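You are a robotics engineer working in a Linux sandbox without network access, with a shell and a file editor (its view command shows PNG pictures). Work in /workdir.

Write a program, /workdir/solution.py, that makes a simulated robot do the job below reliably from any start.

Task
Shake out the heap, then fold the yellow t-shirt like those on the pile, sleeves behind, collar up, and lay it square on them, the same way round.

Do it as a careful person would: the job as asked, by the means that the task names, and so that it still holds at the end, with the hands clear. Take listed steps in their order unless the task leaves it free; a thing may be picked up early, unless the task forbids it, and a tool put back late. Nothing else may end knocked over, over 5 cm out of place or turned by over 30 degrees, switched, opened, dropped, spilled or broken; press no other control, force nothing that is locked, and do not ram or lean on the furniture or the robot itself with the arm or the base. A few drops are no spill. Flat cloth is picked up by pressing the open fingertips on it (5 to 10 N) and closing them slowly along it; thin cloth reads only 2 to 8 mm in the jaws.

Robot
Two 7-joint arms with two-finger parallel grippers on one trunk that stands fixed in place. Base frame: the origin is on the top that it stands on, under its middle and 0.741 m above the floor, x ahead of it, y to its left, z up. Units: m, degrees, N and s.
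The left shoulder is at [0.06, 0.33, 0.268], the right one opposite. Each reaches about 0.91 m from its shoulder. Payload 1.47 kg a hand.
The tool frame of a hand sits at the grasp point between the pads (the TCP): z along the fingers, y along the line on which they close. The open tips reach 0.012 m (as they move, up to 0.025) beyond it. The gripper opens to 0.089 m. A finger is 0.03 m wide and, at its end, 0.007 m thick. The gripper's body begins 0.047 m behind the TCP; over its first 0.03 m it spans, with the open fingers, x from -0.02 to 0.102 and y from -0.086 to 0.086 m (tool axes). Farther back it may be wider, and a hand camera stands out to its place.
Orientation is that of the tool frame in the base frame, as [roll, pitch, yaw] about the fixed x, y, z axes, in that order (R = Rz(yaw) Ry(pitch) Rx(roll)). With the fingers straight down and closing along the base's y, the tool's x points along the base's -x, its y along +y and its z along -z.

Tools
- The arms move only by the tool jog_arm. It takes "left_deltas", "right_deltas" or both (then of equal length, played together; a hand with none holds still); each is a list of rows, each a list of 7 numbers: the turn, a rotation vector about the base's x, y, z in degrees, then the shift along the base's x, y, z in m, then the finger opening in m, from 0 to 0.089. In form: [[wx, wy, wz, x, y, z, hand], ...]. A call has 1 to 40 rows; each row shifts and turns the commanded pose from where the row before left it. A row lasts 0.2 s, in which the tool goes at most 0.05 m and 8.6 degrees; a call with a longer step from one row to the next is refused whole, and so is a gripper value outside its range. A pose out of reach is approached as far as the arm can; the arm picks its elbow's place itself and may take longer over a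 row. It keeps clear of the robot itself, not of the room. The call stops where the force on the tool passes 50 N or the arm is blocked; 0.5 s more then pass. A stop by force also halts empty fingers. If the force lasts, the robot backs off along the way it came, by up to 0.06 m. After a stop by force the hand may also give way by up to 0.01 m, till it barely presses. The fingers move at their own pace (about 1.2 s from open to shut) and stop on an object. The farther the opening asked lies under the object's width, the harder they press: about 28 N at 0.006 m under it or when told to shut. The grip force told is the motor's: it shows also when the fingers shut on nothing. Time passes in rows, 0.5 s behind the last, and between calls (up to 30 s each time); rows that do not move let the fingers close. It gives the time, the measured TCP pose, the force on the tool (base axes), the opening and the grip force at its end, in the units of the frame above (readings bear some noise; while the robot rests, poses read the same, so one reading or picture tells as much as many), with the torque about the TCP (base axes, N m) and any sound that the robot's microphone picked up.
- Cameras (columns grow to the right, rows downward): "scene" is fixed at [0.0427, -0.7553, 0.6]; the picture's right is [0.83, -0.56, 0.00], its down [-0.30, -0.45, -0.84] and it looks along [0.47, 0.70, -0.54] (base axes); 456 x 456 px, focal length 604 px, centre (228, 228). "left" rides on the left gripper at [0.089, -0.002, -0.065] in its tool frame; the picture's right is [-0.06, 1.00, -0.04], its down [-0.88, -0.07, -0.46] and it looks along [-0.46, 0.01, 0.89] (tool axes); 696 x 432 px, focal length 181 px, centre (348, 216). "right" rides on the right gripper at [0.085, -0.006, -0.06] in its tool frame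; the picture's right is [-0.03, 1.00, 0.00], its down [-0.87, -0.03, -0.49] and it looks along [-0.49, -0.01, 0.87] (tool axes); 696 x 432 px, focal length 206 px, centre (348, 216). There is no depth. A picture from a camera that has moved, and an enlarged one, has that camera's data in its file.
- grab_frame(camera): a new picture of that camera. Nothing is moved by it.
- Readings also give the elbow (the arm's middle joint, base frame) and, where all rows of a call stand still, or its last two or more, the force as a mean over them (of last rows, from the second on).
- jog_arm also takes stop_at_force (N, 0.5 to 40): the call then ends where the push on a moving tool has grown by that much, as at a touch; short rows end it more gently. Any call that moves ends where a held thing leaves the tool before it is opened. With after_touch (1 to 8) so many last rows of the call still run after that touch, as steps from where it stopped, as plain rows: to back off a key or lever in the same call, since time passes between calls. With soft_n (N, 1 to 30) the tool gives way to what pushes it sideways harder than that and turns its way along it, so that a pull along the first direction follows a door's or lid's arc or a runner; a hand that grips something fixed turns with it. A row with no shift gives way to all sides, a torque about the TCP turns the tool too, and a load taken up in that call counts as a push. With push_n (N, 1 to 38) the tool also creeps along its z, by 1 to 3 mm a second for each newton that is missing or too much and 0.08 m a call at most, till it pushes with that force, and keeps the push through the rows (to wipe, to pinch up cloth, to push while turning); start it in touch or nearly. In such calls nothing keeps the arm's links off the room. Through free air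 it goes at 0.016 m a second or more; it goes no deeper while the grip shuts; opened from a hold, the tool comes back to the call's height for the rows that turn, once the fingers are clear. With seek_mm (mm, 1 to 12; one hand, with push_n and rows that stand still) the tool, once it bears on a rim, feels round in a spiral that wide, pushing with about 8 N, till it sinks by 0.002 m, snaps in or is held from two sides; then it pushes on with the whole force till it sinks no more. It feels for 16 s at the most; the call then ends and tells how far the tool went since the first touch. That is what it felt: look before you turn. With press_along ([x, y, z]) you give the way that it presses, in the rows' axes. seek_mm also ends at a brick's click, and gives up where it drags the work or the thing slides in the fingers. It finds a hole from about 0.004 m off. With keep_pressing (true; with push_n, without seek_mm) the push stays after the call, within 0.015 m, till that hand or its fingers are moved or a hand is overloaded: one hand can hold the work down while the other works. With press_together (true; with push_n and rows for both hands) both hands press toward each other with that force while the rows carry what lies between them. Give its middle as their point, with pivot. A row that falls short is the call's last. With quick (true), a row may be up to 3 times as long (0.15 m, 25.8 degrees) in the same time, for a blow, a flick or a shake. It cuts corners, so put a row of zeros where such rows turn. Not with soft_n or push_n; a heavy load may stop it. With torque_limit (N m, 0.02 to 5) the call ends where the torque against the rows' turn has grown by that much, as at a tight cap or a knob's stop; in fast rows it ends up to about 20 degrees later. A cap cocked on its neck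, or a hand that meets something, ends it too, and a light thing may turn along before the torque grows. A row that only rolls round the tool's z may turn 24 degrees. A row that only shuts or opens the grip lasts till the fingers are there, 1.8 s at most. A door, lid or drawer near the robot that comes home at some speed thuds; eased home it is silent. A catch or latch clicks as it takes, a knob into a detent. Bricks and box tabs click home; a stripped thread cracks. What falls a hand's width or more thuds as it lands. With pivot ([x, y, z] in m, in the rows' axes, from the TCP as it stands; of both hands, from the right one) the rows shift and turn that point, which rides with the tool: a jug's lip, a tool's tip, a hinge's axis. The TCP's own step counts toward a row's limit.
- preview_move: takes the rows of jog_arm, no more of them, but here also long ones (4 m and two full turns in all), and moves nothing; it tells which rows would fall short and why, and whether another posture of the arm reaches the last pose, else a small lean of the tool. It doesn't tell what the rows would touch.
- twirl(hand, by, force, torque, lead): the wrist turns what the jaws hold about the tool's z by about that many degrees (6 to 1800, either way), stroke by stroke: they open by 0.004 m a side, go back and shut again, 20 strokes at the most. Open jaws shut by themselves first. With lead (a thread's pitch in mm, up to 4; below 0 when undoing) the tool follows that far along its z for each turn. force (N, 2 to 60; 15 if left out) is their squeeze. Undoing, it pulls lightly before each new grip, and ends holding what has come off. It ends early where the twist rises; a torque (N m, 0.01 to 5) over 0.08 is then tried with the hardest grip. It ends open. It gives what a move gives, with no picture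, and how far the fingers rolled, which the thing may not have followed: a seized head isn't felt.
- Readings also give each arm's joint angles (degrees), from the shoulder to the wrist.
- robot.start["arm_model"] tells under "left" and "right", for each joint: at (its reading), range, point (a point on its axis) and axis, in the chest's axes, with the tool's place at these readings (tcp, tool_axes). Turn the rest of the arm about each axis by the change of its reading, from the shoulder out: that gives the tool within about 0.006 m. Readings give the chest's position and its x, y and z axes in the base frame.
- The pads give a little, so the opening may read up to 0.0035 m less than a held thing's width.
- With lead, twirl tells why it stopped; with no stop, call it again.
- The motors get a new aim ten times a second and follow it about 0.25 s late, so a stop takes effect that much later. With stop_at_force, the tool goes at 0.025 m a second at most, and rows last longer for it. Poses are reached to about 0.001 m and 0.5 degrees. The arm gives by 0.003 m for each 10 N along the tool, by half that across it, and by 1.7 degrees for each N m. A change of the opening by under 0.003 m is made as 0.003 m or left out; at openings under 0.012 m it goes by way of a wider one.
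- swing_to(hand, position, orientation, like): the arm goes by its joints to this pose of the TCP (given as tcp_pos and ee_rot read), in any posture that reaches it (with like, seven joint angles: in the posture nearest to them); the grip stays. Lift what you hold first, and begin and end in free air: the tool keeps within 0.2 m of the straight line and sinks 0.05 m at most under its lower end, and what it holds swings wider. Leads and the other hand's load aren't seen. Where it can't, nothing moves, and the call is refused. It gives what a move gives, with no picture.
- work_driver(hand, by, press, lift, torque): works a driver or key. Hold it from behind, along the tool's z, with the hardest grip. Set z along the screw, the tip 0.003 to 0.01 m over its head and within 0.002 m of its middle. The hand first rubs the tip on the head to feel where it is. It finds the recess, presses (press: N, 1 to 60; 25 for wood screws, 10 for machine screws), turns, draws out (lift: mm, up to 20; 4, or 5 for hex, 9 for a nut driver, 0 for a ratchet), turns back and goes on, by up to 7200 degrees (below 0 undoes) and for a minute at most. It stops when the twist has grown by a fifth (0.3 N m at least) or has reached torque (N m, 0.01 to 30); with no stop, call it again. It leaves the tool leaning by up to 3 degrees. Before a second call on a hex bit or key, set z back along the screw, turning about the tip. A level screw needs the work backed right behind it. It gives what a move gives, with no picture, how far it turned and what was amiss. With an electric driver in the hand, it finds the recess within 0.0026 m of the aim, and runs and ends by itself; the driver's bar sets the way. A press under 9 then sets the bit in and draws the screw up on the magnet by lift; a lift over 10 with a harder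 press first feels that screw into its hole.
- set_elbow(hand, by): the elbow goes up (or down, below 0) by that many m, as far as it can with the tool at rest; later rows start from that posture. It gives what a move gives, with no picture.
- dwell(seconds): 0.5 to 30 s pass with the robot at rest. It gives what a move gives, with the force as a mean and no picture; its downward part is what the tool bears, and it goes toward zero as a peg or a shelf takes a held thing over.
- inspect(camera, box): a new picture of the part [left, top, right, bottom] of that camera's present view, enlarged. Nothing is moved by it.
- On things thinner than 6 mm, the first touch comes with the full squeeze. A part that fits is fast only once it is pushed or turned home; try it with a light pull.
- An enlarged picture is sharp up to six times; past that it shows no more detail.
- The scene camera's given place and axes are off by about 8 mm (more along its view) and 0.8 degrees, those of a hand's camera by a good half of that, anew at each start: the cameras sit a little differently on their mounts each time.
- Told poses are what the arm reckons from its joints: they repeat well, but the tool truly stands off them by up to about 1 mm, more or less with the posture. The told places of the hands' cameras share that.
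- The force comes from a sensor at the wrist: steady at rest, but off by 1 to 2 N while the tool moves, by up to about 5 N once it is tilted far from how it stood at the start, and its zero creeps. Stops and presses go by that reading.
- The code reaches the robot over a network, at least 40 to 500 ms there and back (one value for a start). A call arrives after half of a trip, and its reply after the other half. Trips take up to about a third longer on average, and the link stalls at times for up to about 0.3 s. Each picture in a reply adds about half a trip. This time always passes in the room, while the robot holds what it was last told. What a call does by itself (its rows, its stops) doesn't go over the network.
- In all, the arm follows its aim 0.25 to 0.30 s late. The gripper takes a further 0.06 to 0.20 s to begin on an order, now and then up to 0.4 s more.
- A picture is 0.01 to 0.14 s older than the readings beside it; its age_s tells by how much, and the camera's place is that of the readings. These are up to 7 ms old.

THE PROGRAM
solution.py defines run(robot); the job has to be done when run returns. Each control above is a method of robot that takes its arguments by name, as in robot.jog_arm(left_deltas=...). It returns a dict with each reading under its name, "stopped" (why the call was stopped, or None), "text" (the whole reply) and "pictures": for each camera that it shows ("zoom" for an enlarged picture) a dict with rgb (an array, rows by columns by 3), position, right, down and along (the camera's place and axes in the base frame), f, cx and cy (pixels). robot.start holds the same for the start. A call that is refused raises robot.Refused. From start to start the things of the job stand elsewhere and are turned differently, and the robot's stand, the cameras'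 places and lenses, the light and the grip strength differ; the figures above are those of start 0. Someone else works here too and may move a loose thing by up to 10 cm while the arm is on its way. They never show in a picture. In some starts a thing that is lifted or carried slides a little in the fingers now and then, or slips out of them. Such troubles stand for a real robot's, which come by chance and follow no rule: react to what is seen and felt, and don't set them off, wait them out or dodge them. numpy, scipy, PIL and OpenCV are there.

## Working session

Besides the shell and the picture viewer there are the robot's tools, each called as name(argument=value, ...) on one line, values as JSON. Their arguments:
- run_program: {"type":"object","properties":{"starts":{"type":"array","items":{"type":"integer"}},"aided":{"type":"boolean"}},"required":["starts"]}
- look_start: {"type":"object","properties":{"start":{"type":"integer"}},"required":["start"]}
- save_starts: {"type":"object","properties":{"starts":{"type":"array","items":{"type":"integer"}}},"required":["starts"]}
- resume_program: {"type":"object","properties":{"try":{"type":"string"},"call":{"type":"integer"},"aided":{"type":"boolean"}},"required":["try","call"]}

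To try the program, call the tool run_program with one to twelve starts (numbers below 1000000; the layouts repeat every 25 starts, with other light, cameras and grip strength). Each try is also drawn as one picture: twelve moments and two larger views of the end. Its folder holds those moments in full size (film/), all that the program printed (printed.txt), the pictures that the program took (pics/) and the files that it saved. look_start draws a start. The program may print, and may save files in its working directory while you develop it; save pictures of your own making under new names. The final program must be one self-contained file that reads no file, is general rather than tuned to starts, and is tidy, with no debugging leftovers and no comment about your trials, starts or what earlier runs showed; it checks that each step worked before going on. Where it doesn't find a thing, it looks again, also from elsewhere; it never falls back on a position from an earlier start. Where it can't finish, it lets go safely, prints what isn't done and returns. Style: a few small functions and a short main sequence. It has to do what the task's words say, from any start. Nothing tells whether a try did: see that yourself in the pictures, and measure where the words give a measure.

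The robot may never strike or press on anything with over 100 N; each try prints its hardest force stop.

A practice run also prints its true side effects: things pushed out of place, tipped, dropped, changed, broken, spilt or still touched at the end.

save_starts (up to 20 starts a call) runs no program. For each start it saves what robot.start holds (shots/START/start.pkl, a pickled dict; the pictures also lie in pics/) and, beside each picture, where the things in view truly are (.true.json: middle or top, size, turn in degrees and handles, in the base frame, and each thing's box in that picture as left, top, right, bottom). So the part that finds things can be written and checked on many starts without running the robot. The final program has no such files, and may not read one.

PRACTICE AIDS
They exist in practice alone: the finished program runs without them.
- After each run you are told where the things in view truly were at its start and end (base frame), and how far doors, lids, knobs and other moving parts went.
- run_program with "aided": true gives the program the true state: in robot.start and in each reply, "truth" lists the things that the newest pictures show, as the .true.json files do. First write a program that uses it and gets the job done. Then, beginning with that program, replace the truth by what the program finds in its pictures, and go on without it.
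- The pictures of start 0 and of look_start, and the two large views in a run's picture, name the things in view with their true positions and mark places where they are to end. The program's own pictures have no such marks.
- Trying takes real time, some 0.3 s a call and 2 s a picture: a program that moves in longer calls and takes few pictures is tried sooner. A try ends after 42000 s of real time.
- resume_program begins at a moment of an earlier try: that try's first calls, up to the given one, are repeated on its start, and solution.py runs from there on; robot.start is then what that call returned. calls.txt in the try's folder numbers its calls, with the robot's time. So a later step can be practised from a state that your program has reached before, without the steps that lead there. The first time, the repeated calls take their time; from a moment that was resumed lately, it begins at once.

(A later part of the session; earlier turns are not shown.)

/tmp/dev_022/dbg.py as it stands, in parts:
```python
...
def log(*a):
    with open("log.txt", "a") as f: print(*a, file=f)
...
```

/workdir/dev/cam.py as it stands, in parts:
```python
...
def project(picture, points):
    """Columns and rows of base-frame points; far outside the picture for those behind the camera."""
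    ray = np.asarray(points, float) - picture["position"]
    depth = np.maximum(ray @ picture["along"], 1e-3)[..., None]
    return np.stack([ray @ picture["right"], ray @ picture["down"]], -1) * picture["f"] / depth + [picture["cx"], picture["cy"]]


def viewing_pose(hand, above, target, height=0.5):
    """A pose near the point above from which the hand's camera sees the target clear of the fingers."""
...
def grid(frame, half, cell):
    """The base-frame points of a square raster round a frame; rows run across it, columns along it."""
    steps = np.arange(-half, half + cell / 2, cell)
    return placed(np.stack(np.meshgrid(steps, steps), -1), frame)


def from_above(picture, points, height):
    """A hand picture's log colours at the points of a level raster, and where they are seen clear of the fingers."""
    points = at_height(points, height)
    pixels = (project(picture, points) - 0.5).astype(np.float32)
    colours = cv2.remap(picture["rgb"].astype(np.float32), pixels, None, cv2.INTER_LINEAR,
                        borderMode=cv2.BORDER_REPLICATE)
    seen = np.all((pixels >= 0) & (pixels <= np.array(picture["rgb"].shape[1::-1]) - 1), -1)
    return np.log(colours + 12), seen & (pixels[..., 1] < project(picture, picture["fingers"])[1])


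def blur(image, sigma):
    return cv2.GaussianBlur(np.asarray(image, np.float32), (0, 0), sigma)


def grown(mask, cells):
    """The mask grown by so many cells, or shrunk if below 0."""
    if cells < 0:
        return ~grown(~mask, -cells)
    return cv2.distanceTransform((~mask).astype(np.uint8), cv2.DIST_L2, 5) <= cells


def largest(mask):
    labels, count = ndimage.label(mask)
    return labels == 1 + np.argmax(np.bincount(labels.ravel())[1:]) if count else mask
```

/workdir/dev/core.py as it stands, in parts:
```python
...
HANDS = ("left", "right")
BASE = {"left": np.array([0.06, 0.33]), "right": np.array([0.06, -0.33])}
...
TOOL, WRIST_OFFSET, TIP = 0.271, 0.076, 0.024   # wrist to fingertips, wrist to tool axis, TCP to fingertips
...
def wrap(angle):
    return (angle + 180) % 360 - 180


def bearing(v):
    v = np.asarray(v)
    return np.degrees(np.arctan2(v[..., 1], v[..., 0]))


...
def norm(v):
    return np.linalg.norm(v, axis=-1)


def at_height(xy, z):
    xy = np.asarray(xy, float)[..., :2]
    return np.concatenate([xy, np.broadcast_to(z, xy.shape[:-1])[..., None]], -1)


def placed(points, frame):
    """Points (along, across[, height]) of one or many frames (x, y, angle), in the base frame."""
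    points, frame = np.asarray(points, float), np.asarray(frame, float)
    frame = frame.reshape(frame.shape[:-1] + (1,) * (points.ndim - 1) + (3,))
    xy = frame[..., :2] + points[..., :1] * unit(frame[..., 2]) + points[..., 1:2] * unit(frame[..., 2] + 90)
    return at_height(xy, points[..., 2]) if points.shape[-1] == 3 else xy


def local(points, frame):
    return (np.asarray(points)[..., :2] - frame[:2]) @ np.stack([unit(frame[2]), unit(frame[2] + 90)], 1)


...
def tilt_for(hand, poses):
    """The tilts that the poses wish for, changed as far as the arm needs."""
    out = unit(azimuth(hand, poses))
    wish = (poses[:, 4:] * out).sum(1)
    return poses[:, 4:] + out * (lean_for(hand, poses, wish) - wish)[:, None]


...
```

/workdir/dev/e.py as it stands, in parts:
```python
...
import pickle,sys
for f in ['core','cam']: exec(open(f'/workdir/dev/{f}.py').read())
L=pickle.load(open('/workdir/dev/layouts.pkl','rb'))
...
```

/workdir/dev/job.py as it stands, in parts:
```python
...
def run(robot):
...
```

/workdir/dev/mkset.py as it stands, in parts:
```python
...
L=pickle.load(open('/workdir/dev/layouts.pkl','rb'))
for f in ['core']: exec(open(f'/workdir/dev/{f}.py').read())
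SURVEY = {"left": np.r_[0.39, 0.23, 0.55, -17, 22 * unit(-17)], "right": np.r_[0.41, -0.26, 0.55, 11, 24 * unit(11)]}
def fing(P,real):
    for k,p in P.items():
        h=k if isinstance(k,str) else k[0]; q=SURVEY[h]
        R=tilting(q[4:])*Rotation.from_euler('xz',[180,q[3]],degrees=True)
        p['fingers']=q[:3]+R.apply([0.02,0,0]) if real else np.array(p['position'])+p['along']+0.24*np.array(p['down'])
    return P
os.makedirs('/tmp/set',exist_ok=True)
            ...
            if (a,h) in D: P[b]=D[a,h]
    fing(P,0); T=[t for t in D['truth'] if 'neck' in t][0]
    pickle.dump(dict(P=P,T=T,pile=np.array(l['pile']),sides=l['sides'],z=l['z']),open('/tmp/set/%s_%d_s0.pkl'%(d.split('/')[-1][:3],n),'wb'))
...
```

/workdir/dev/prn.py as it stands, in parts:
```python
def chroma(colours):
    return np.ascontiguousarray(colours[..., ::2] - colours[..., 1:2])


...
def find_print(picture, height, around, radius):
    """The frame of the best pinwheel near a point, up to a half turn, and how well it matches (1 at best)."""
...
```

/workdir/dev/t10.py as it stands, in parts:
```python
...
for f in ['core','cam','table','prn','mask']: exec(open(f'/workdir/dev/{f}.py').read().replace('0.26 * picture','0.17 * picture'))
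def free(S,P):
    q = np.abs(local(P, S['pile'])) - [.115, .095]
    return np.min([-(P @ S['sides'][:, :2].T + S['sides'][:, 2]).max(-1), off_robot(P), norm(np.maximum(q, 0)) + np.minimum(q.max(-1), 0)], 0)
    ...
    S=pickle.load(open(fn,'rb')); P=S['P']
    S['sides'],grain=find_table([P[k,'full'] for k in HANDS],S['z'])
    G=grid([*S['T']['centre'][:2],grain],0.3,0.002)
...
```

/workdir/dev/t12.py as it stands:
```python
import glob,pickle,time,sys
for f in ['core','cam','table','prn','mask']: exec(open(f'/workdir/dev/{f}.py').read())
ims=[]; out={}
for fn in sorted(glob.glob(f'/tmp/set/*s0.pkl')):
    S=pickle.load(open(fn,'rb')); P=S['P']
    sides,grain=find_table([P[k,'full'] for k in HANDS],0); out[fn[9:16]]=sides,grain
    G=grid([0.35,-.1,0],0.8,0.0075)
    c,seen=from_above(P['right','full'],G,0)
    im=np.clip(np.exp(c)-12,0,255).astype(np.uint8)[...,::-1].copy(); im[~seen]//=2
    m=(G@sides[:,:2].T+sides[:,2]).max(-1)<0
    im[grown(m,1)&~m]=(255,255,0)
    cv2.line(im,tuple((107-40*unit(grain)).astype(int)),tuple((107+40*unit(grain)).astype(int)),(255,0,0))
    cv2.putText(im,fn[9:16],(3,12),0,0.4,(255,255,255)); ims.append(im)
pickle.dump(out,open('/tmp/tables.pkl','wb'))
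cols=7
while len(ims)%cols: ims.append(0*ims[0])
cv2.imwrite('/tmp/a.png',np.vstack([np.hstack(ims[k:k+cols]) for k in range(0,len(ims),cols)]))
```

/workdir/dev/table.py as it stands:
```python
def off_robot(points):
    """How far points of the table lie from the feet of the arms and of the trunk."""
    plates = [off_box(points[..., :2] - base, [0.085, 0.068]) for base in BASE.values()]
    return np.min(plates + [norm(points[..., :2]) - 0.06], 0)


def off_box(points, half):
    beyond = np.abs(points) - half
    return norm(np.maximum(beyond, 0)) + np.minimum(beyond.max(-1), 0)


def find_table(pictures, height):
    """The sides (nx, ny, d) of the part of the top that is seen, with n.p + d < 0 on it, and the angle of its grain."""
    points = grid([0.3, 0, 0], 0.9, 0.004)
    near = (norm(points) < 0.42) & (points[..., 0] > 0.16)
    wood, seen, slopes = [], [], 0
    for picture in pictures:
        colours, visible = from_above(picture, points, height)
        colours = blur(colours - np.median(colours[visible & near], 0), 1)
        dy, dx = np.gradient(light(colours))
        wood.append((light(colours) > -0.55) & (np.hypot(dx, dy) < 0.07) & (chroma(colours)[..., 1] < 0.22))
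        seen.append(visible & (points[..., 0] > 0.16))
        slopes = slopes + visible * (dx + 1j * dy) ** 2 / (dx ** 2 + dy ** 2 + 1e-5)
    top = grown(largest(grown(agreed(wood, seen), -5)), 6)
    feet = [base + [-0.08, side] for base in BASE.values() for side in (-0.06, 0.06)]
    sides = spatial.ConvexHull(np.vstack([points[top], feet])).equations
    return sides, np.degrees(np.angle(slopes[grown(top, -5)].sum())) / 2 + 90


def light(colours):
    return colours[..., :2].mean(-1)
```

View /tmp/a.png

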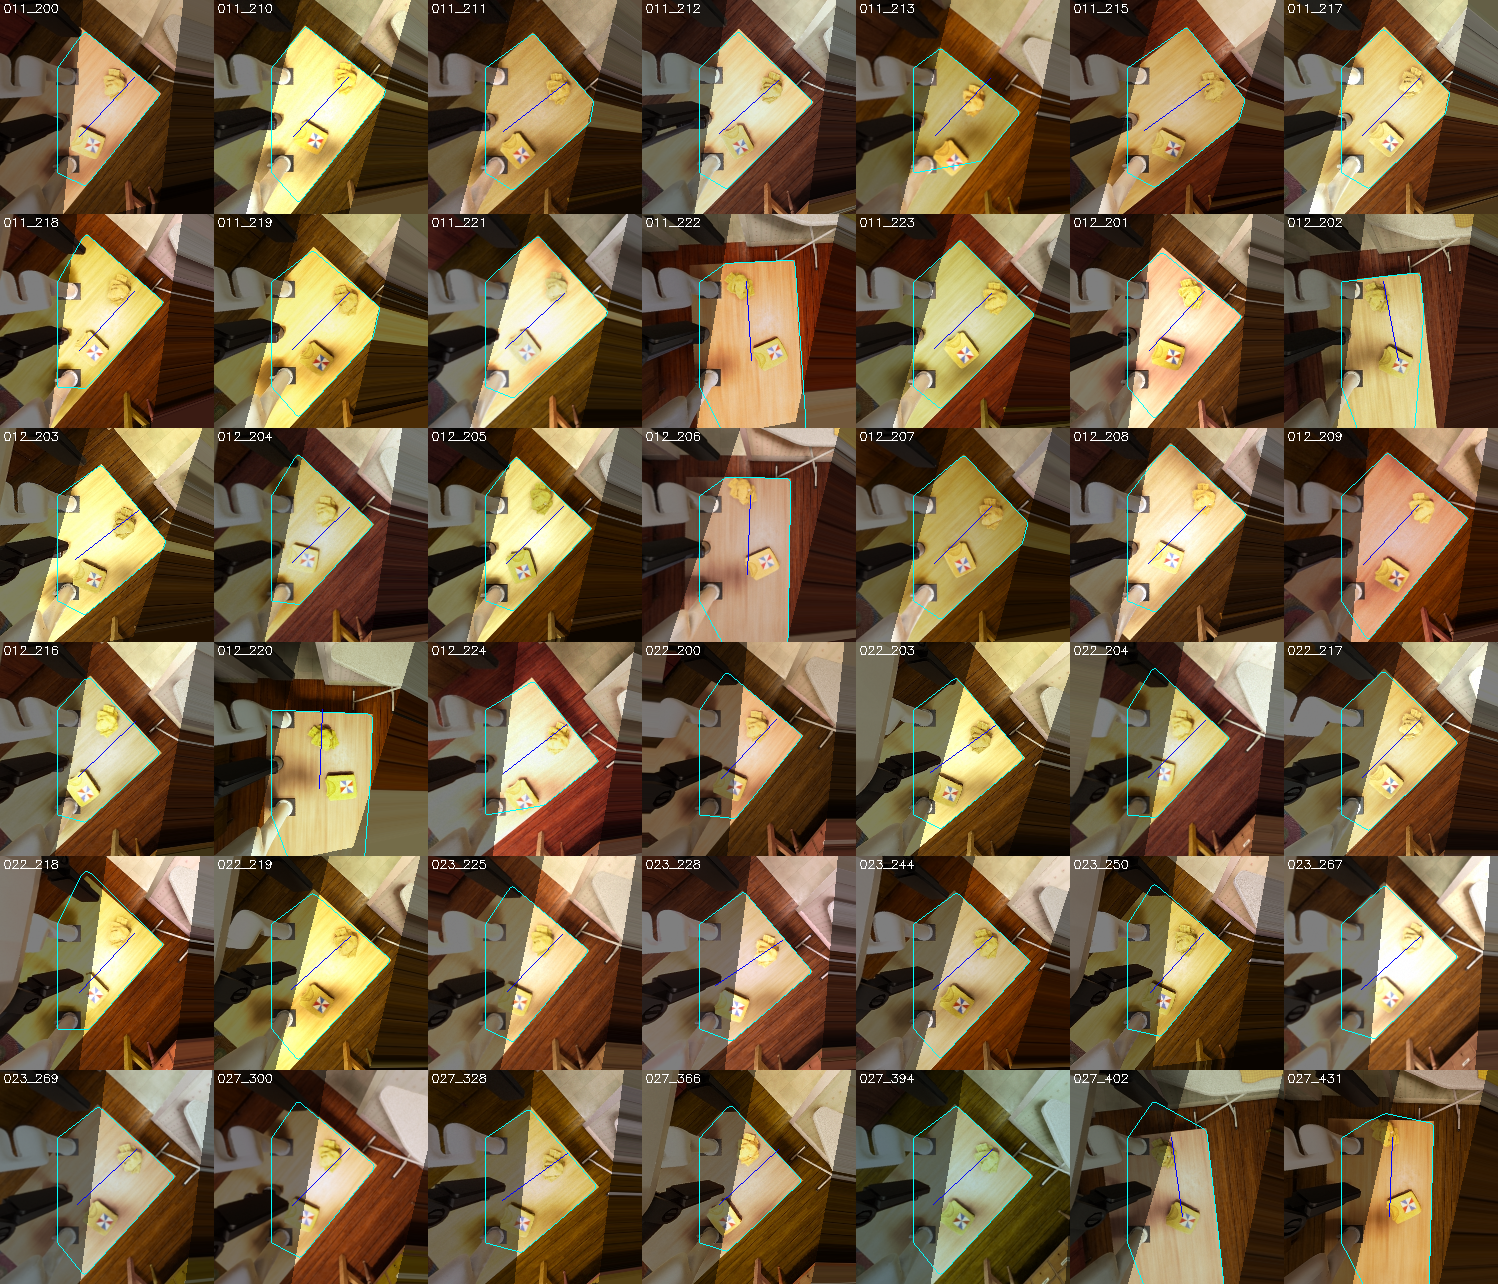

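```bash
cd /workdir && python3 - <<'E'
s=open('dev/cam.py').read()
s=s.replace('''    return np.log(colours + 12), seen & (pixels[..., 1] < project(picture, picture["fingers"])[1])
''','''    return np.log(colours + 12), seen & past_fingers(picture, points)


def past_fingers(picture, points):
    """Whether the lines of sight to these points pass the open fingers."""
    tcp, axes = picture["tcp"][0], picture["tcp"][1].as_matrix()
    eye, ray = (picture["position"] - tcp) @ axes, (points - picture["position"]) @ axes
    crossing = eye + ray * eye[0] / np.maximum(-ray[..., :1], 1e-6)
    return crossing[..., 2] > np.interp(np.abs(crossing[..., 1]), [0.029, 0.03, 0.075, 0.15], [-0.025, 0.036, 0.036, -0.025])
''')
open('dev/cam.py','w').write(s)
s=open('dev/mkset.py').read()
s=s.replace("""p['fingers']=q[:3]+R.apply([0.02,0,0]) if real else np.array(p['position'])+p['along']+0.24*np.array(p['down'])""",
"""p['tcp']=(q[:3]-R.apply([0,0,TIP]),R)
        if not real:
            a=real['start']['pictures'][h]; ax=lambda p:np.array([p['right'],p['down'],p['along']])
            R0=Rotation.from_euler('xyz',real['start'][h+'_ee_rot'],degrees=True); dR=Rotation.from_matrix(ax(p).T@ax(a))
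            p['tcp']=(p['position']+dR.apply(np.array(real['start'][h+'_tcp_pos'])-a['position']),dR*R0)""").replace("if not real:","if real!=1:").replace("fing(P,0)","fing(P,D)")
open('dev/mkset.py','w').write(s)
s=open('dev/table.py').read()
a=s.index("    feet = "); b=s.index("def light")
s=s[:a]+'''    grain = np.degrees(np.angle(slopes[grown(top, -5)].sum())) / 2 + 90
    rim = np.vstack([points[top], *[base - [0.08, 0] for base in BASE.values()]])
    rim = rim[spatial.ConvexHull(rim).vertices]
    far_side = max(np.roll(rim, -1, 0) - rim, key=lambda side: norm(side) * (side[1] > 0.2 * norm(side)))
    frame = np.r_[0, 0, grain + wrap(4 * (bearing(far_side) - grain)) / 4]
    low, high = local(rim, frame).min(0), local(rim, frame).max(0)
    return np.r_[placed((low + high) / 2, frame), frame[2]], (high - low) / 2


'''+s[b:]
s=s.replace("The sides (nx, ny, d) of the part of the top that is seen, with n.p + d < 0 on it, and the angle of its grain.","The frame of the table's top, along its grain, and its half sizes as far as it is seen.")
open('dev/table.py','w').write(s)
s=open('dev/t12.py').read()
s=s.replace("m=(G@sides[:,:2].T+sides[:,2]).max(-1)<0","m=off_box(local(G,sides),grain)<0; grain=sides[2]")
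open('dev/t12.py','w').write(s)
E
python3 dev/mkset.py | tail -1; python3 dev/t12.py
```

```text
/workdir/runs/027_start431 ['info', 's0', 's1', 's2', 's3', 's4', 's5', 'hang', 'end'] [('left', 'full'), 'left', ('left', 'tight'), ('right', 'full'), 'right', ('right', 'tight')]Traceback (most recent call last):
  File "/workdir/dev/mkset.py", line 29, in <module>
    fing(P,D); T=[t for t in D['truth'] if 'neck' in t][0]
    ~~~~^^^^^
  File "/workdir/dev/mkset.py", line 11, in fing
    a=real['start']['pictures'][h]; ax=lambda p:np.array([p['right'],p['down'],p['along']])
      ~~~~~~~~~~~~~^^^^^^^^^^^^
KeyError: 'pictures'
Traceback (most recent call last):
  File "/workdir/dev/t12.py", line 6, in <module>
    sides,grain=find_table([P[k,'full'] for k in HANDS],0); out[fn[9:16]]=sides,grain
                ~~~~~~~~~~^^^^^^^^^^^^^^^^^^^^^^^^^^^^^^^^
  File "<string>", line 20, in find_table
  File "<string>", line 44, in from_above
  File "<string>", line 49, in past_fingers
KeyError: 'tcp'
```

View /tmp/a.png

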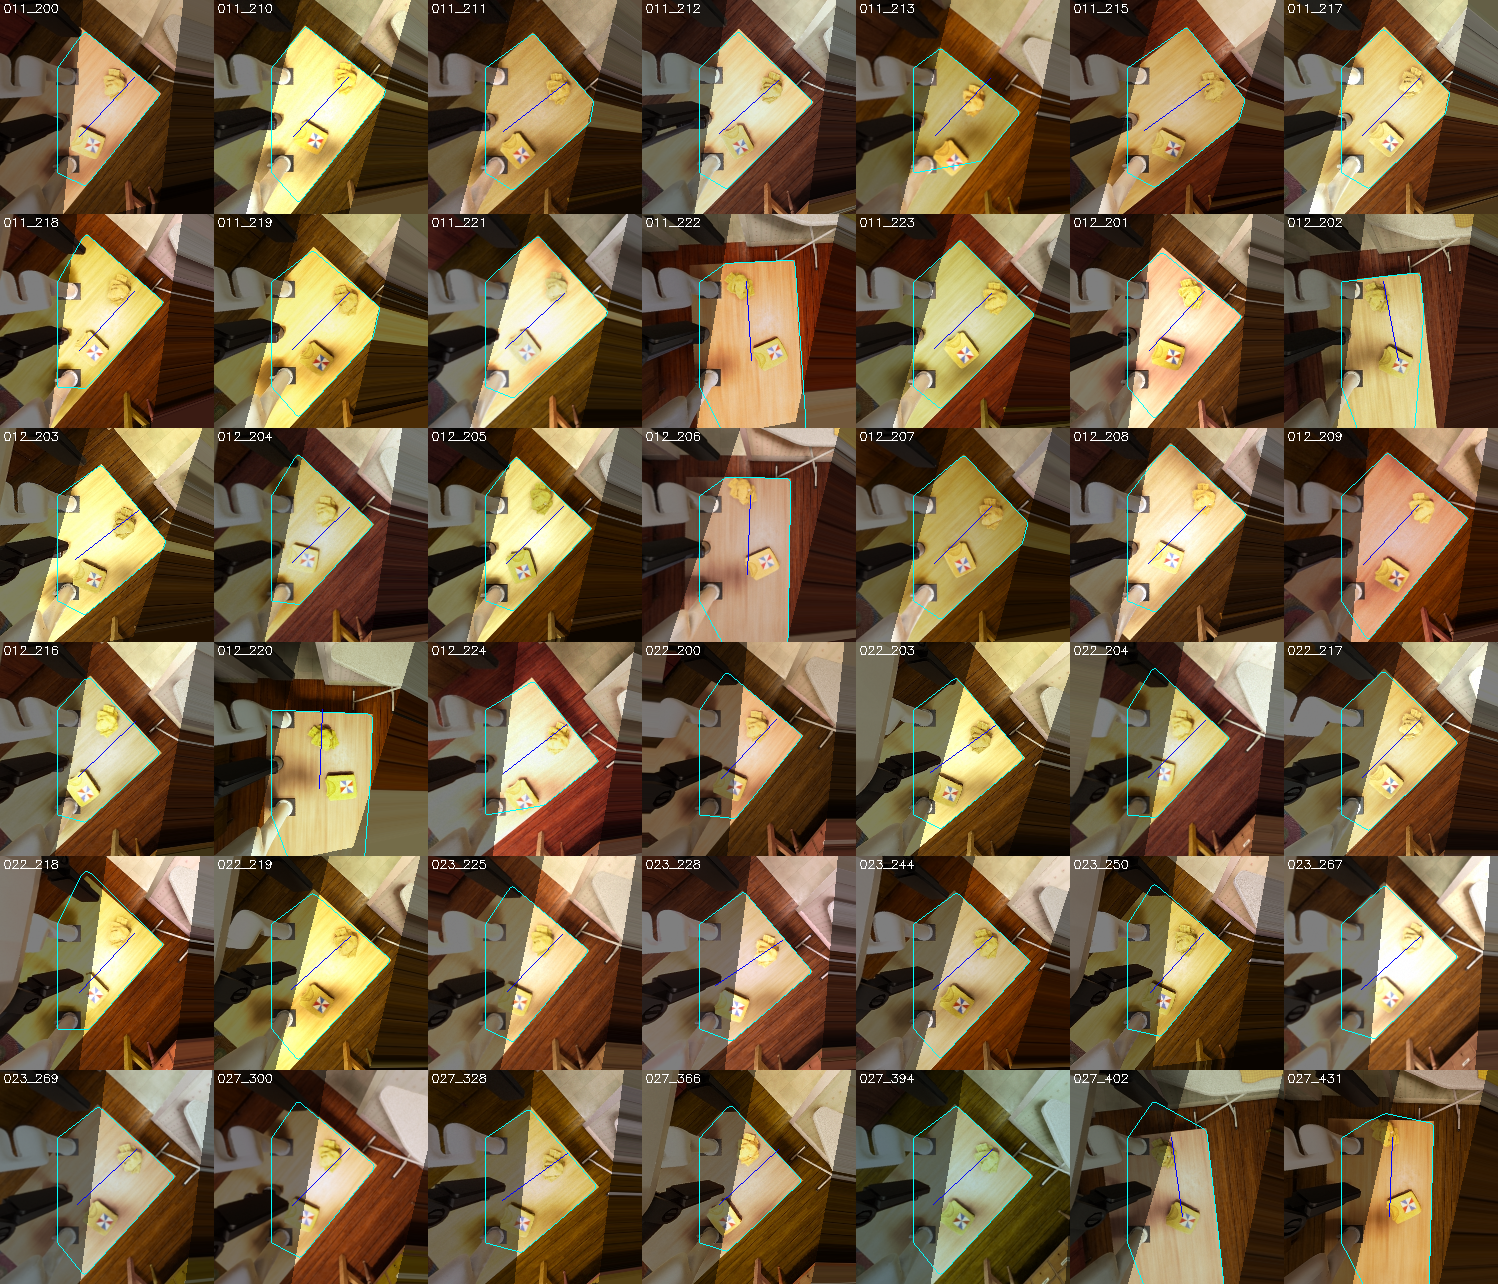

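```bash
cd /workdir && grep -n -i "survey" runs/011_start200/solution.py | head -5; head -c 600 runs/011_start200/log.txt; python3 -c "
import pickle; D=pickle.load(open('runs/011_start200/d.pkl','rb')); print(list(D['start']))"
```

```text
251:    shot("survey", np.array([0.4, -0.1]), 0.36)
['scene', 'right', 'left']head: cannot open 'runs/011_start200/log.txt' for reading: No such file or directory
```

```bash
cd /workdir && sed -n 246,251p runs/011_start200/solution.py; grep -n -B2 '"survey"' runs/012_start201/solution.py
```

```text
    def shot(name, c=None, r=None, hands=HANDS):
        for h in hands:
            D[name, h] = w = robot.grab_frame(camera=h)["pictures"][h]
            if r: D[name + "z", h] = close_up(robot, h, w, c, r)
    go({"left": viewing_pose("left", np.array([0.42, 0.22]), np.array([0.45, 0.2]), 0.55), "right": viewing_pose("right", np.array([0.45, -0.25]), np.array([0.5, -0.25]), 0.55)})
    shot("survey", np.array([0.4, -0.1]), 0.36)
249-            if r: D[name + "z", h] = close_up(robot, h, w, c, r)
250-    go({"left": viewing_pose("left", np.array([0.42, 0.22]), np.array([0.45, 0.2]), 0.55), "right": viewing_pose("right", np.array([0.45, -0.25]), np.array([0.5, -0.25]), 0.55)})
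251:    shot("survey", np.array([0.4, -0.1]), 0.36)
```

```bash
cd /workdir && python3 - <<'E'
s=open('dev/mkset.py').read()
a=s.index("        if real!=1:"); b=s.index("    return P")
s=s[:a]+s[b:]
s=s.replace("for f in ['core']","for f in ['core','cam']").replace("q=SURVEY[h]\n","""q=SURVEY[h]
        if real!=1: q={"left": viewing_pose("left", np.array([0.42, 0.22]), np.array([0.45, 0.2]), 0.55), "right": viewing_pose("right", np.array([0.45, -0.25]), np.array([0.5, -0.25]), 0.55)}[h]; q[4:]=tilt_for(h,q[None])[0]; Q[h]=q
""").replace("def fing","Q={}\ndef fing")+"print(Q)\n"
open('dev/mkset.py','w').write(s)
E
python3 dev/mkset.py | tail -3; python3 dev/t12.py
```

```text
{'left': array([  0.36261891,   0.23753311,   0.55      , -16.99082329,
        13.91109981,  -4.25061383]), 'right': array([ 0.39122384, -0.26205665,  0.55      , 11.59217541, 15.28927828,
        3.13626221])}
```

View /tmp/a.png

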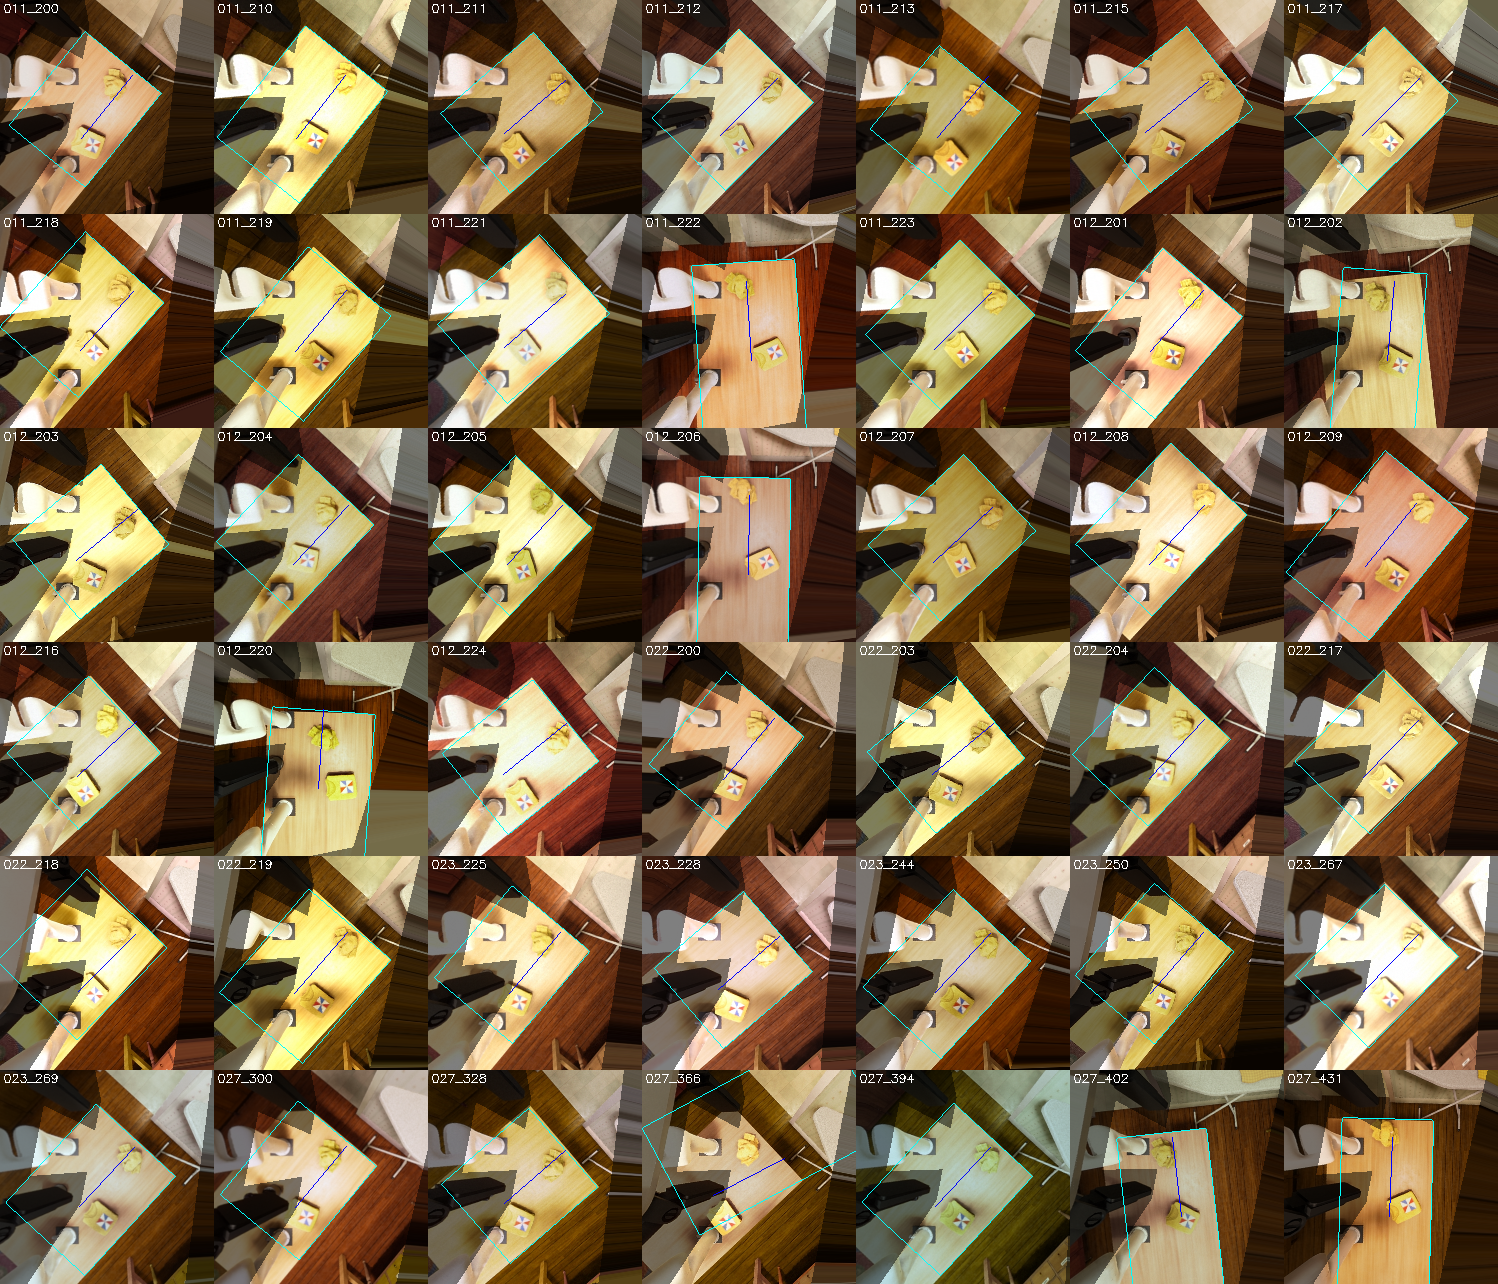

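```bash
cd /workdir && python3 - <<'E'
s=open('dev/cam.py').read()
a=s.index("def largest")
s=s[:a]+'''def largest(mask, where=True):
    """The patch of the mask that has the most cells in a region."""
    labels = ndimage.label(mask)[0]
    return mask & (labels == np.bincount(labels[mask & where], minlength=1).argmax())


def agreed(masks, seen):
    """The cells that are in the masks of all views that see them."""
    return np.any(seen, 0) & np.all(np.array(masks) | ~np.array(seen), 0)


def light(colours):
    return colours[..., :2].mean(-1)
'''
open('dev/cam.py','w').write(s)
s=open('dev/table.py').read()
a=s.index("    top = ")
s=s[:a]+'''    top = grown(largest(grown(agreed(wood, seen), -5), near), 6)
    grain = np.degrees(np.angle(slopes[grown(top, -5)].sum())) / 2 + 90
    cells = np.vstack([points[top], *[base - [0.08, 0] for base in BASE.values()]])

    def box_at(angle):
        turned = local(cells, [0, 0, angle])
        middle, half = (turned.min(0) + turned.max(0)) / 2, np.ptp(turned, axis=0) / 2
        return (off_box(turned - middle, half) > -0.012).sum(), np.r_[placed(middle, [0, 0, angle]), angle], half

    return max(map(box_at, grain + np.arange(-8, 8, 0.5)), key=lambda box: box[0])[1:]
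'''
open('dev/table.py','w').write(s)
E
cat > dev/mask.py <<'E'


def tidied(mask, cells):
    """The largest patch of the mask, without gaps, holes and thin parts."""
    closed = ndimage.binary_fill_holes(grown(grown(mask, 2), -2))
    return grown(largest(grown(closed, -cells)), 1.5 * cells) & closed


def roughness(colours, seen):
    """How much more the light varies along the raster's rows than it does on bare wood."""
    rough = np.log(blur(np.abs(cv2.Sobel(blur(light(colours), 1.4), -1, 2, 0)), 1.5) + 1e-4)
    return np.minimum(rough - np.percentile(blur(rough, 3)[seen], 25), 1.5)


def cloth_odds(colours, cloth, wood):
    """Log odds that a cell is cloth rather than wood, with their colours learnt from two samples."""
    colours = blur(colours, 0.7)
    plain = norm(chroma(colours) - np.median(chroma(colours)[cloth], 0)) < 0.25
    cloth, wood = colours[cloth & plain], colours[wood]
    way = np.linalg.solve((np.cov(cloth.T) + np.cov(wood.T)) / 2, cloth.mean(0) - wood.mean(0))
    return np.clip((colours - (cloth.mean(0) + wood.mean(0)) / 2) @ way, -5, 5)


def find_cloth(pictures, points, height, on_table):
    """The cells of a raster along the grain that are cloth in all pictures."""
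    colours, seen = zip(*[from_above(picture, points, height) for picture in pictures])
    seen = [part & on_table for part in seen]
    rough = [roughness(*view) for view in zip(colours, seen)]
    mask = tidied(agreed([blur(r, 3) > 0.5 for r in rough], seen), 12)
    masks = [mask] * len(pictures)
    for _ in range(3):
        odds = [cloth_odds(c, grown(mask, -6) & s, ~grown(m, 4) & s & (blur(r, 2) < 0.9)) + np.clip(4 * (r - 0.55), -3, 1)
                for c, s, r, m in zip(colours, seen, rough, masks)]
        masks = [tidied(s & (blur(o, 1) > 0), 3) for o, s in zip(odds, seen)]
        mask = tidied(agreed(masks, seen), 3)
    return mask, masks, seen
E
python3 - <<'E'
s=open('/workdir/dev/t10.py').read()
a=s.index("def free"); b=s.index("ims=[]")
s=s[:a]+'''TB=pickle.load(open('/tmp/tables.pkl','rb'))
def free(S,P):
    return np.min([-off_box(local(P,S['t'][0]),S['t'][1]), off_robot(P), off_box(local(P, S['pile']),[.115, .095])], 0)
'''+s[b:]
s=s.replace("S['sides'],grain=find_table([P[k,'full'] for k in HANDS],S['z'])","S['t']=TB[fn[9:16]]; grain=S['t'][0][2]")
open('/workdir/dev/t10.py','w').write(s)
E
python3 dev/t12.py; cp /tmp/a.png /tmp/b.png;  python3 dev/t10.py 6 0.27 '022_204_s[012]:lr' '023_228_s[012]:lr' '022_21[89]_s[012]:lr' '027_328_s[013]:lr'
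```

```text
(no output)
```

View /tmp/a.png

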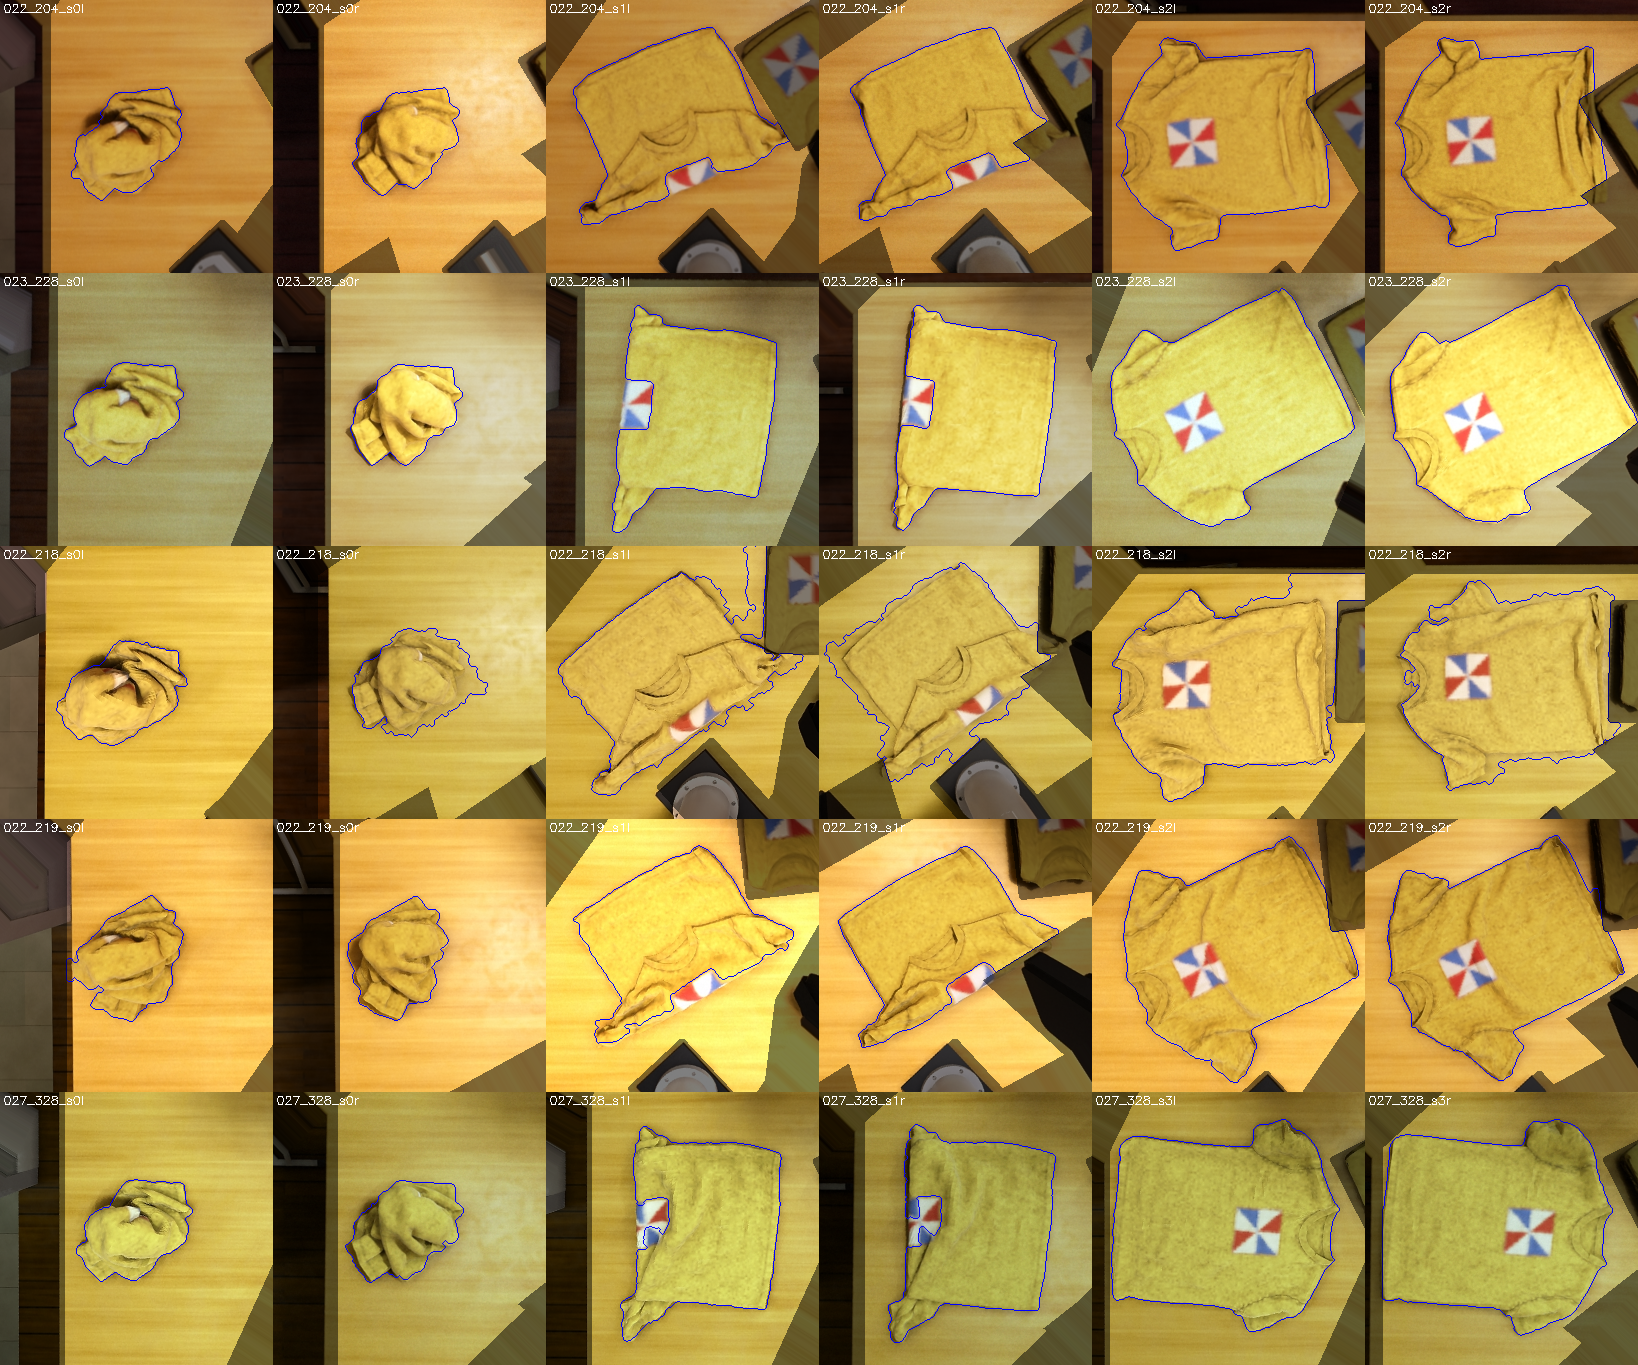

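```bash
cd /workdir && python3 - <<'E'
import pickle,numpy as np
exec(open('dev/core.py').read())
T=pickle.load(open('/tmp/tables.pkl','rb'))
by={}
for k,(F,h) in T.items():
    C=placed(h*np.array([[1,1],[1,-1],[-1,1],[-1,-1]]),F); c=C[(C@[1,-.5]).argmax()]
    by.setdefault(int(k[4:])%25,[]).append("%.1f (%.3f %.3f) w%.2f"%(F[2]%180,*c,2*h[1]))
for n in sorted(by): print(n,' | '.join(by[n]))
E
```

```text
0 129.1 (0.752 -0.203) w0.73 | 129.8 (0.759 -0.196) w0.75 | 129.8 (0.757 -0.193) w0.75 | 128.9 (0.769 -0.215) w0.76 | 129.7 (0.763 -0.181) w0.76
1 130.4 (0.836 -0.133) w0.78
2 84.2 (0.563 -0.460) w0.66 | 83.8 (0.571 -0.464) w0.67
3 139.9 (0.809 -0.031) w0.78 | 139.9 (0.811 -0.031) w0.79 | 139.3 (0.822 -0.035) w0.79 | 139.0 (0.815 -0.024) w0.78
4 132.8 (0.744 -0.181) w0.77 | 133.1 (0.746 -0.180) w0.77
5 133.4 (0.773 -0.151) w0.79
6 91.1 (0.661 -0.522) w0.68 | 91.6 (0.667 -0.524) w0.68
7 136.5 (0.892 -0.134) w0.78
8 132.9 (0.871 -0.256) w0.78
9 129.4 (0.927 -0.224) w0.80
10 128.6 (0.849 -0.216) w0.78
11 138.5 (0.854 -0.067) w0.79
12 135.0 (0.830 -0.134) w0.77
13 128.9 (0.778 -0.059) w0.79
15 141.4 (0.917 -0.082) w0.79
16 136.7 (0.745 -0.073) w0.78 | 136.5 (0.747 -0.074) w0.78
17 135.3 (0.847 -0.144) w0.77 | 135.3 (0.847 -0.145) w0.77 | 135.1 (0.849 -0.147) w0.77
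18 132.0 (0.773 -0.240) w0.79 | 131.7 (0.793 -0.268) w0.80
19 133.0 (0.871 -0.120) w0.79 | 132.9 (0.873 -0.121) w0.80 | 132.8 (0.855 -0.113) w0.79 | 132.5 (0.858 -0.104) w0.80 | 132.6 (0.870 -0.108) w0.80
20 91.7 (0.733 -0.360) w0.75
21 137.4 (0.902 -0.160) w0.79
22 86.2 (0.691 -0.563) w0.77
23 135.1 (0.886 -0.146) w0.79
24 141.0 (0.823 -0.010) w0.78
```

```bash
cd /workdir
python3 - <<'E'
s=open('/workdir/dev/mask.py').read()
s=s.replace("(np.cov(cloth.T) + np.cov(wood.T)) / 2,","(np.cov(cloth.T) + np.cov(wood.T)) / 2 + 0.05 ** 2,")
open('/workdir/dev/mask.py','w').write(s)
E
cat > dev/t13.py <<'E'
# masks of all states with cameras trued on the pile's print -> /tmp/masks.pkl
import glob,pickle,time,sys
for f in ['core','cam','table','prn','mask']: exec(open(f'/workdir/dev/{f}.py').read())
PRINT_SIZE=0.092
TB=pickle.load(open('/tmp/tables.pkl','rb'))
def free(S,P):
    return np.min([-off_box(local(P,S['t'][0]),S['t'][1]), off_robot(P), off_box(local(P, S['pile']),[.115, .095])], 0)
ROT={}; out={}
for fn in sorted(glob.glob(f'/tmp/set/*.pkl')):
    S=pickle.load(open(fn,'rb')); P=S['P']; run=fn[9:16]; S['t']=TB[run]
    if 'trued' not in S:
      for h in HANDS:
        if (run,h) not in ROT:
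            p=P[h,'full']; F,s=find_print(p,S['z']+.032,S['pile'],0.1)
            a,b=at_height([F[:2],placed([-.043,.002],S['pile'])],S['z']+.032)-p['position']
            ROT[run,h]=Rotation.from_rotvec(np.cross(a,b)/norm(a)/norm(b)*(s>0.5))
            if s<0.8: print(run,h,s)
        for k,p in P.items():
            if h in k:
                for ax in ('right','down','along'): p[ax]=ROT[run,h].apply(p[ax])
      S['trued']=1; pickle.dump(S,open(fn,'wb'))
    G=grid([*S['T']['centre'][:2],S['t'][0][2]],0.32,0.002)
    ps=[P[h] if run[:3] in('011','012') else P[h,'tight'] for h in HANDS]
    M,ms,seens=find_cloth(ps,G,S['z']+0.003,free(S,G)>0.004)
    out[fn[9:-4]]=dict(cells=G[M].astype(np.float32),T=S['T'],prints=[find_print(p,S['z']+.004,G[M].mean(0),0.2) for p in ps] if fn[-6:-4]!='s0' else None)
pickle.dump(out,open('/tmp/masks.pkl','wb'))
E
time python3 dev/t13.py
cat > dev/t14.py <<'E'
import pickle
for f in ['core','cam']: exec(open(f'/workdir/dev/{f}.py').read())
M=pickle.load(open('/tmp/masks.pkl','rb'))
acc=np.zeros((700,700,3),np.uint8)
for k,m in M.items():
    if k[-2:]!='s0': continue
    C=np.array(m['T']['own_corners'])[:,:2]; F=np.r_[C[2:].mean(0),bearing(C[3]-C[2])]
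    q=local(m['cells'],F); im=np.zeros((700,700),np.uint8); ij=(q/0.0005+350).astype(int).clip(0,699)
    im[ij[:,1],ij[:,0]]=1; im=grown(grown(im>0,5),-3)
    acc[grown(im,1)&~im]=np.random.randint(60,255,3)
    for c in local(C,F): cv2.circle(acc,tuple((c/0.0005+350).astype(int)),3,(0,0,255),-1)
cv2.imwrite('/tmp/a.png',acc)
E
python3 dev/t14.py
```

```text
012_205 left 0.7622507810592651
012_216 right 0.7885792851448059
012_220 right 0.785190761089325
027_300 left 0.754773736000061
027_300 right 0.7969605922698975
real	0m53.678s
user	0m52.974s
sys	0m0.963s
```

View /tmp/a.png

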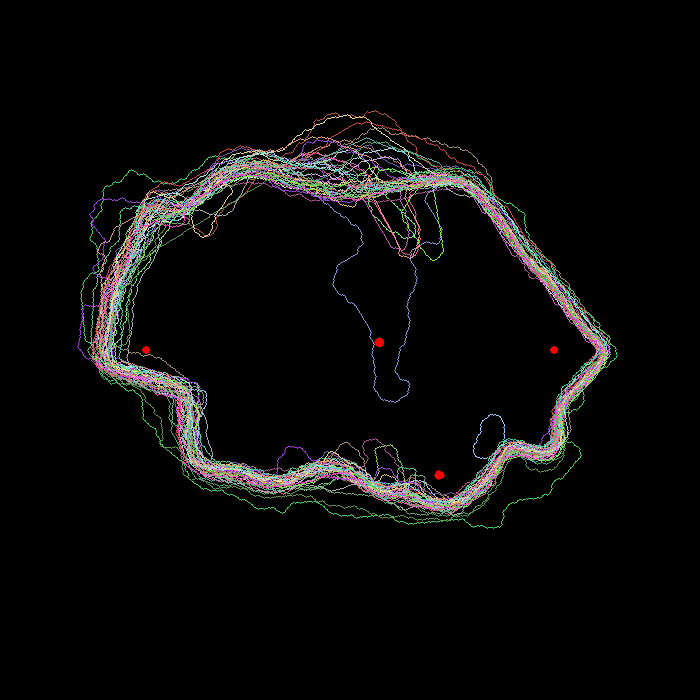

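```bash
cd /workdir && python3 - <<'E' > /tmp/names
import pickle,numpy as np
M=pickle.load(open('/tmp/masks.pkl','rb'))
A=sorted((len(m['cells']),k) for k,m in M.items() if k[-2:]=='s0')
print(' '.join(k+':lrb' for a,k in A[:5]+A[-5:]))
E
cat /tmp/names; python3 dev/t10.py 10 0.17 $(cat /tmp/names)
```

```text
012_204_s0:lrb 011_217_s0:lrb 011_200_s0:lrb 012_216_s0:lrb 012_220_s0:lrb 012_209_s0:lrb 022_218_s0:lrb 012_207_s0:lrb 011_223_s0:lrb 011_218_s0:lrb
```

View /tmp/a.png

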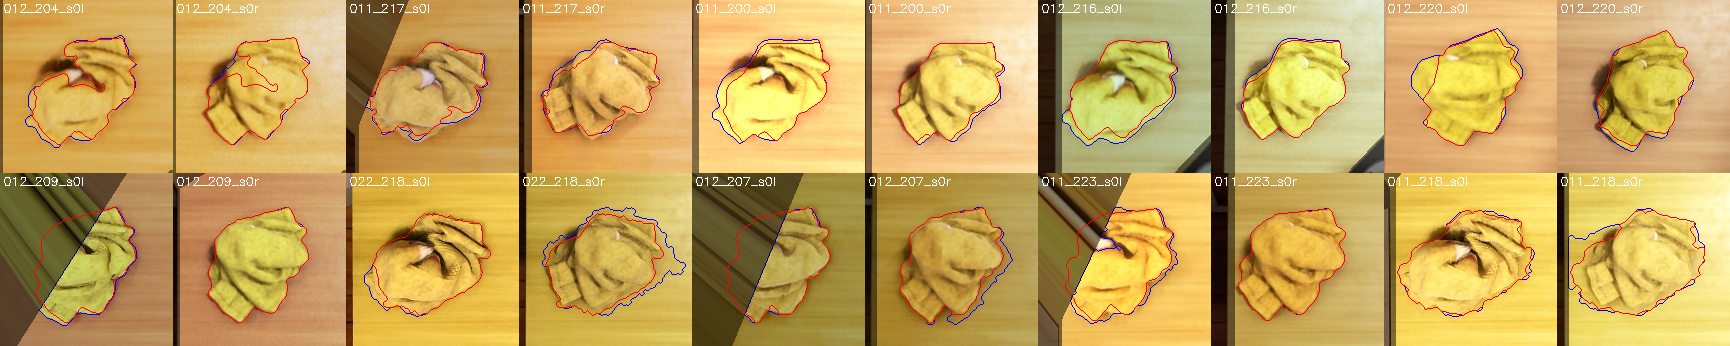

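```bash
cd /workdir && python3 - <<'E'
s=open('/workdir/dev/mask.py').read()
a=s.index("def find_cloth")
s=s[:a]+'''def cloth_in(colours, seen, rough, core):
    """The cloth in one view: grown from a sure core by its colour and roughness, then trimmed to the nearest edges."""
    mask = core
    for _ in range(3):
        odds = cloth_odds(colours, seen & grown(core, -6), seen & ~grown(mask, 4) & (blur(rough, 2) < 0.9))
        mask = tidied(seen & (blur(odds + np.clip(4 * (rough - 0.55), -3, 1), 1) > 0), 3)
        core = mask & grown(core, 30)
    markers = np.where(grown(mask | ~seen, -8) & mask | grown(mask & (blur(odds, 1) > 2), -1), 2, ~grown(mask, 1) & seen)
    basins = cv2.watershed(np.uint8(np.clip(128 + 300 * (blur(colours, 0.5) - blur(colours, 15)), 0, 255)), markers.astype(np.int32))
    return mask & (basins != 1)


def find_cloth(pictures, points, height, on_table):
    """The cells of a raster along the grain that are cloth in all pictures."""
    colours, seen = zip(*[from_above(picture, points, height) for picture in pictures])
    seen = [part & on_table for part in seen]
    rough = [roughness(*view) for view in zip(colours, seen)]
    core = tidied(agreed([blur(r, 3) > 0.5 for r in rough], seen), 12)
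    masks = [cloth_in(*view, core) for view in zip(colours, seen, rough)]
    return tidied(agreed(masks, seen), 3), masks, seen
'''
open('/workdir/dev/mask.py','w').write(s)
E
python3 dev/t10.py 6 0.27 '0??_218_s[0-7]:lrb' '022_219_s[012]:lrb' '022_203_s[012]:lrb'
```

```text
(no output)
```

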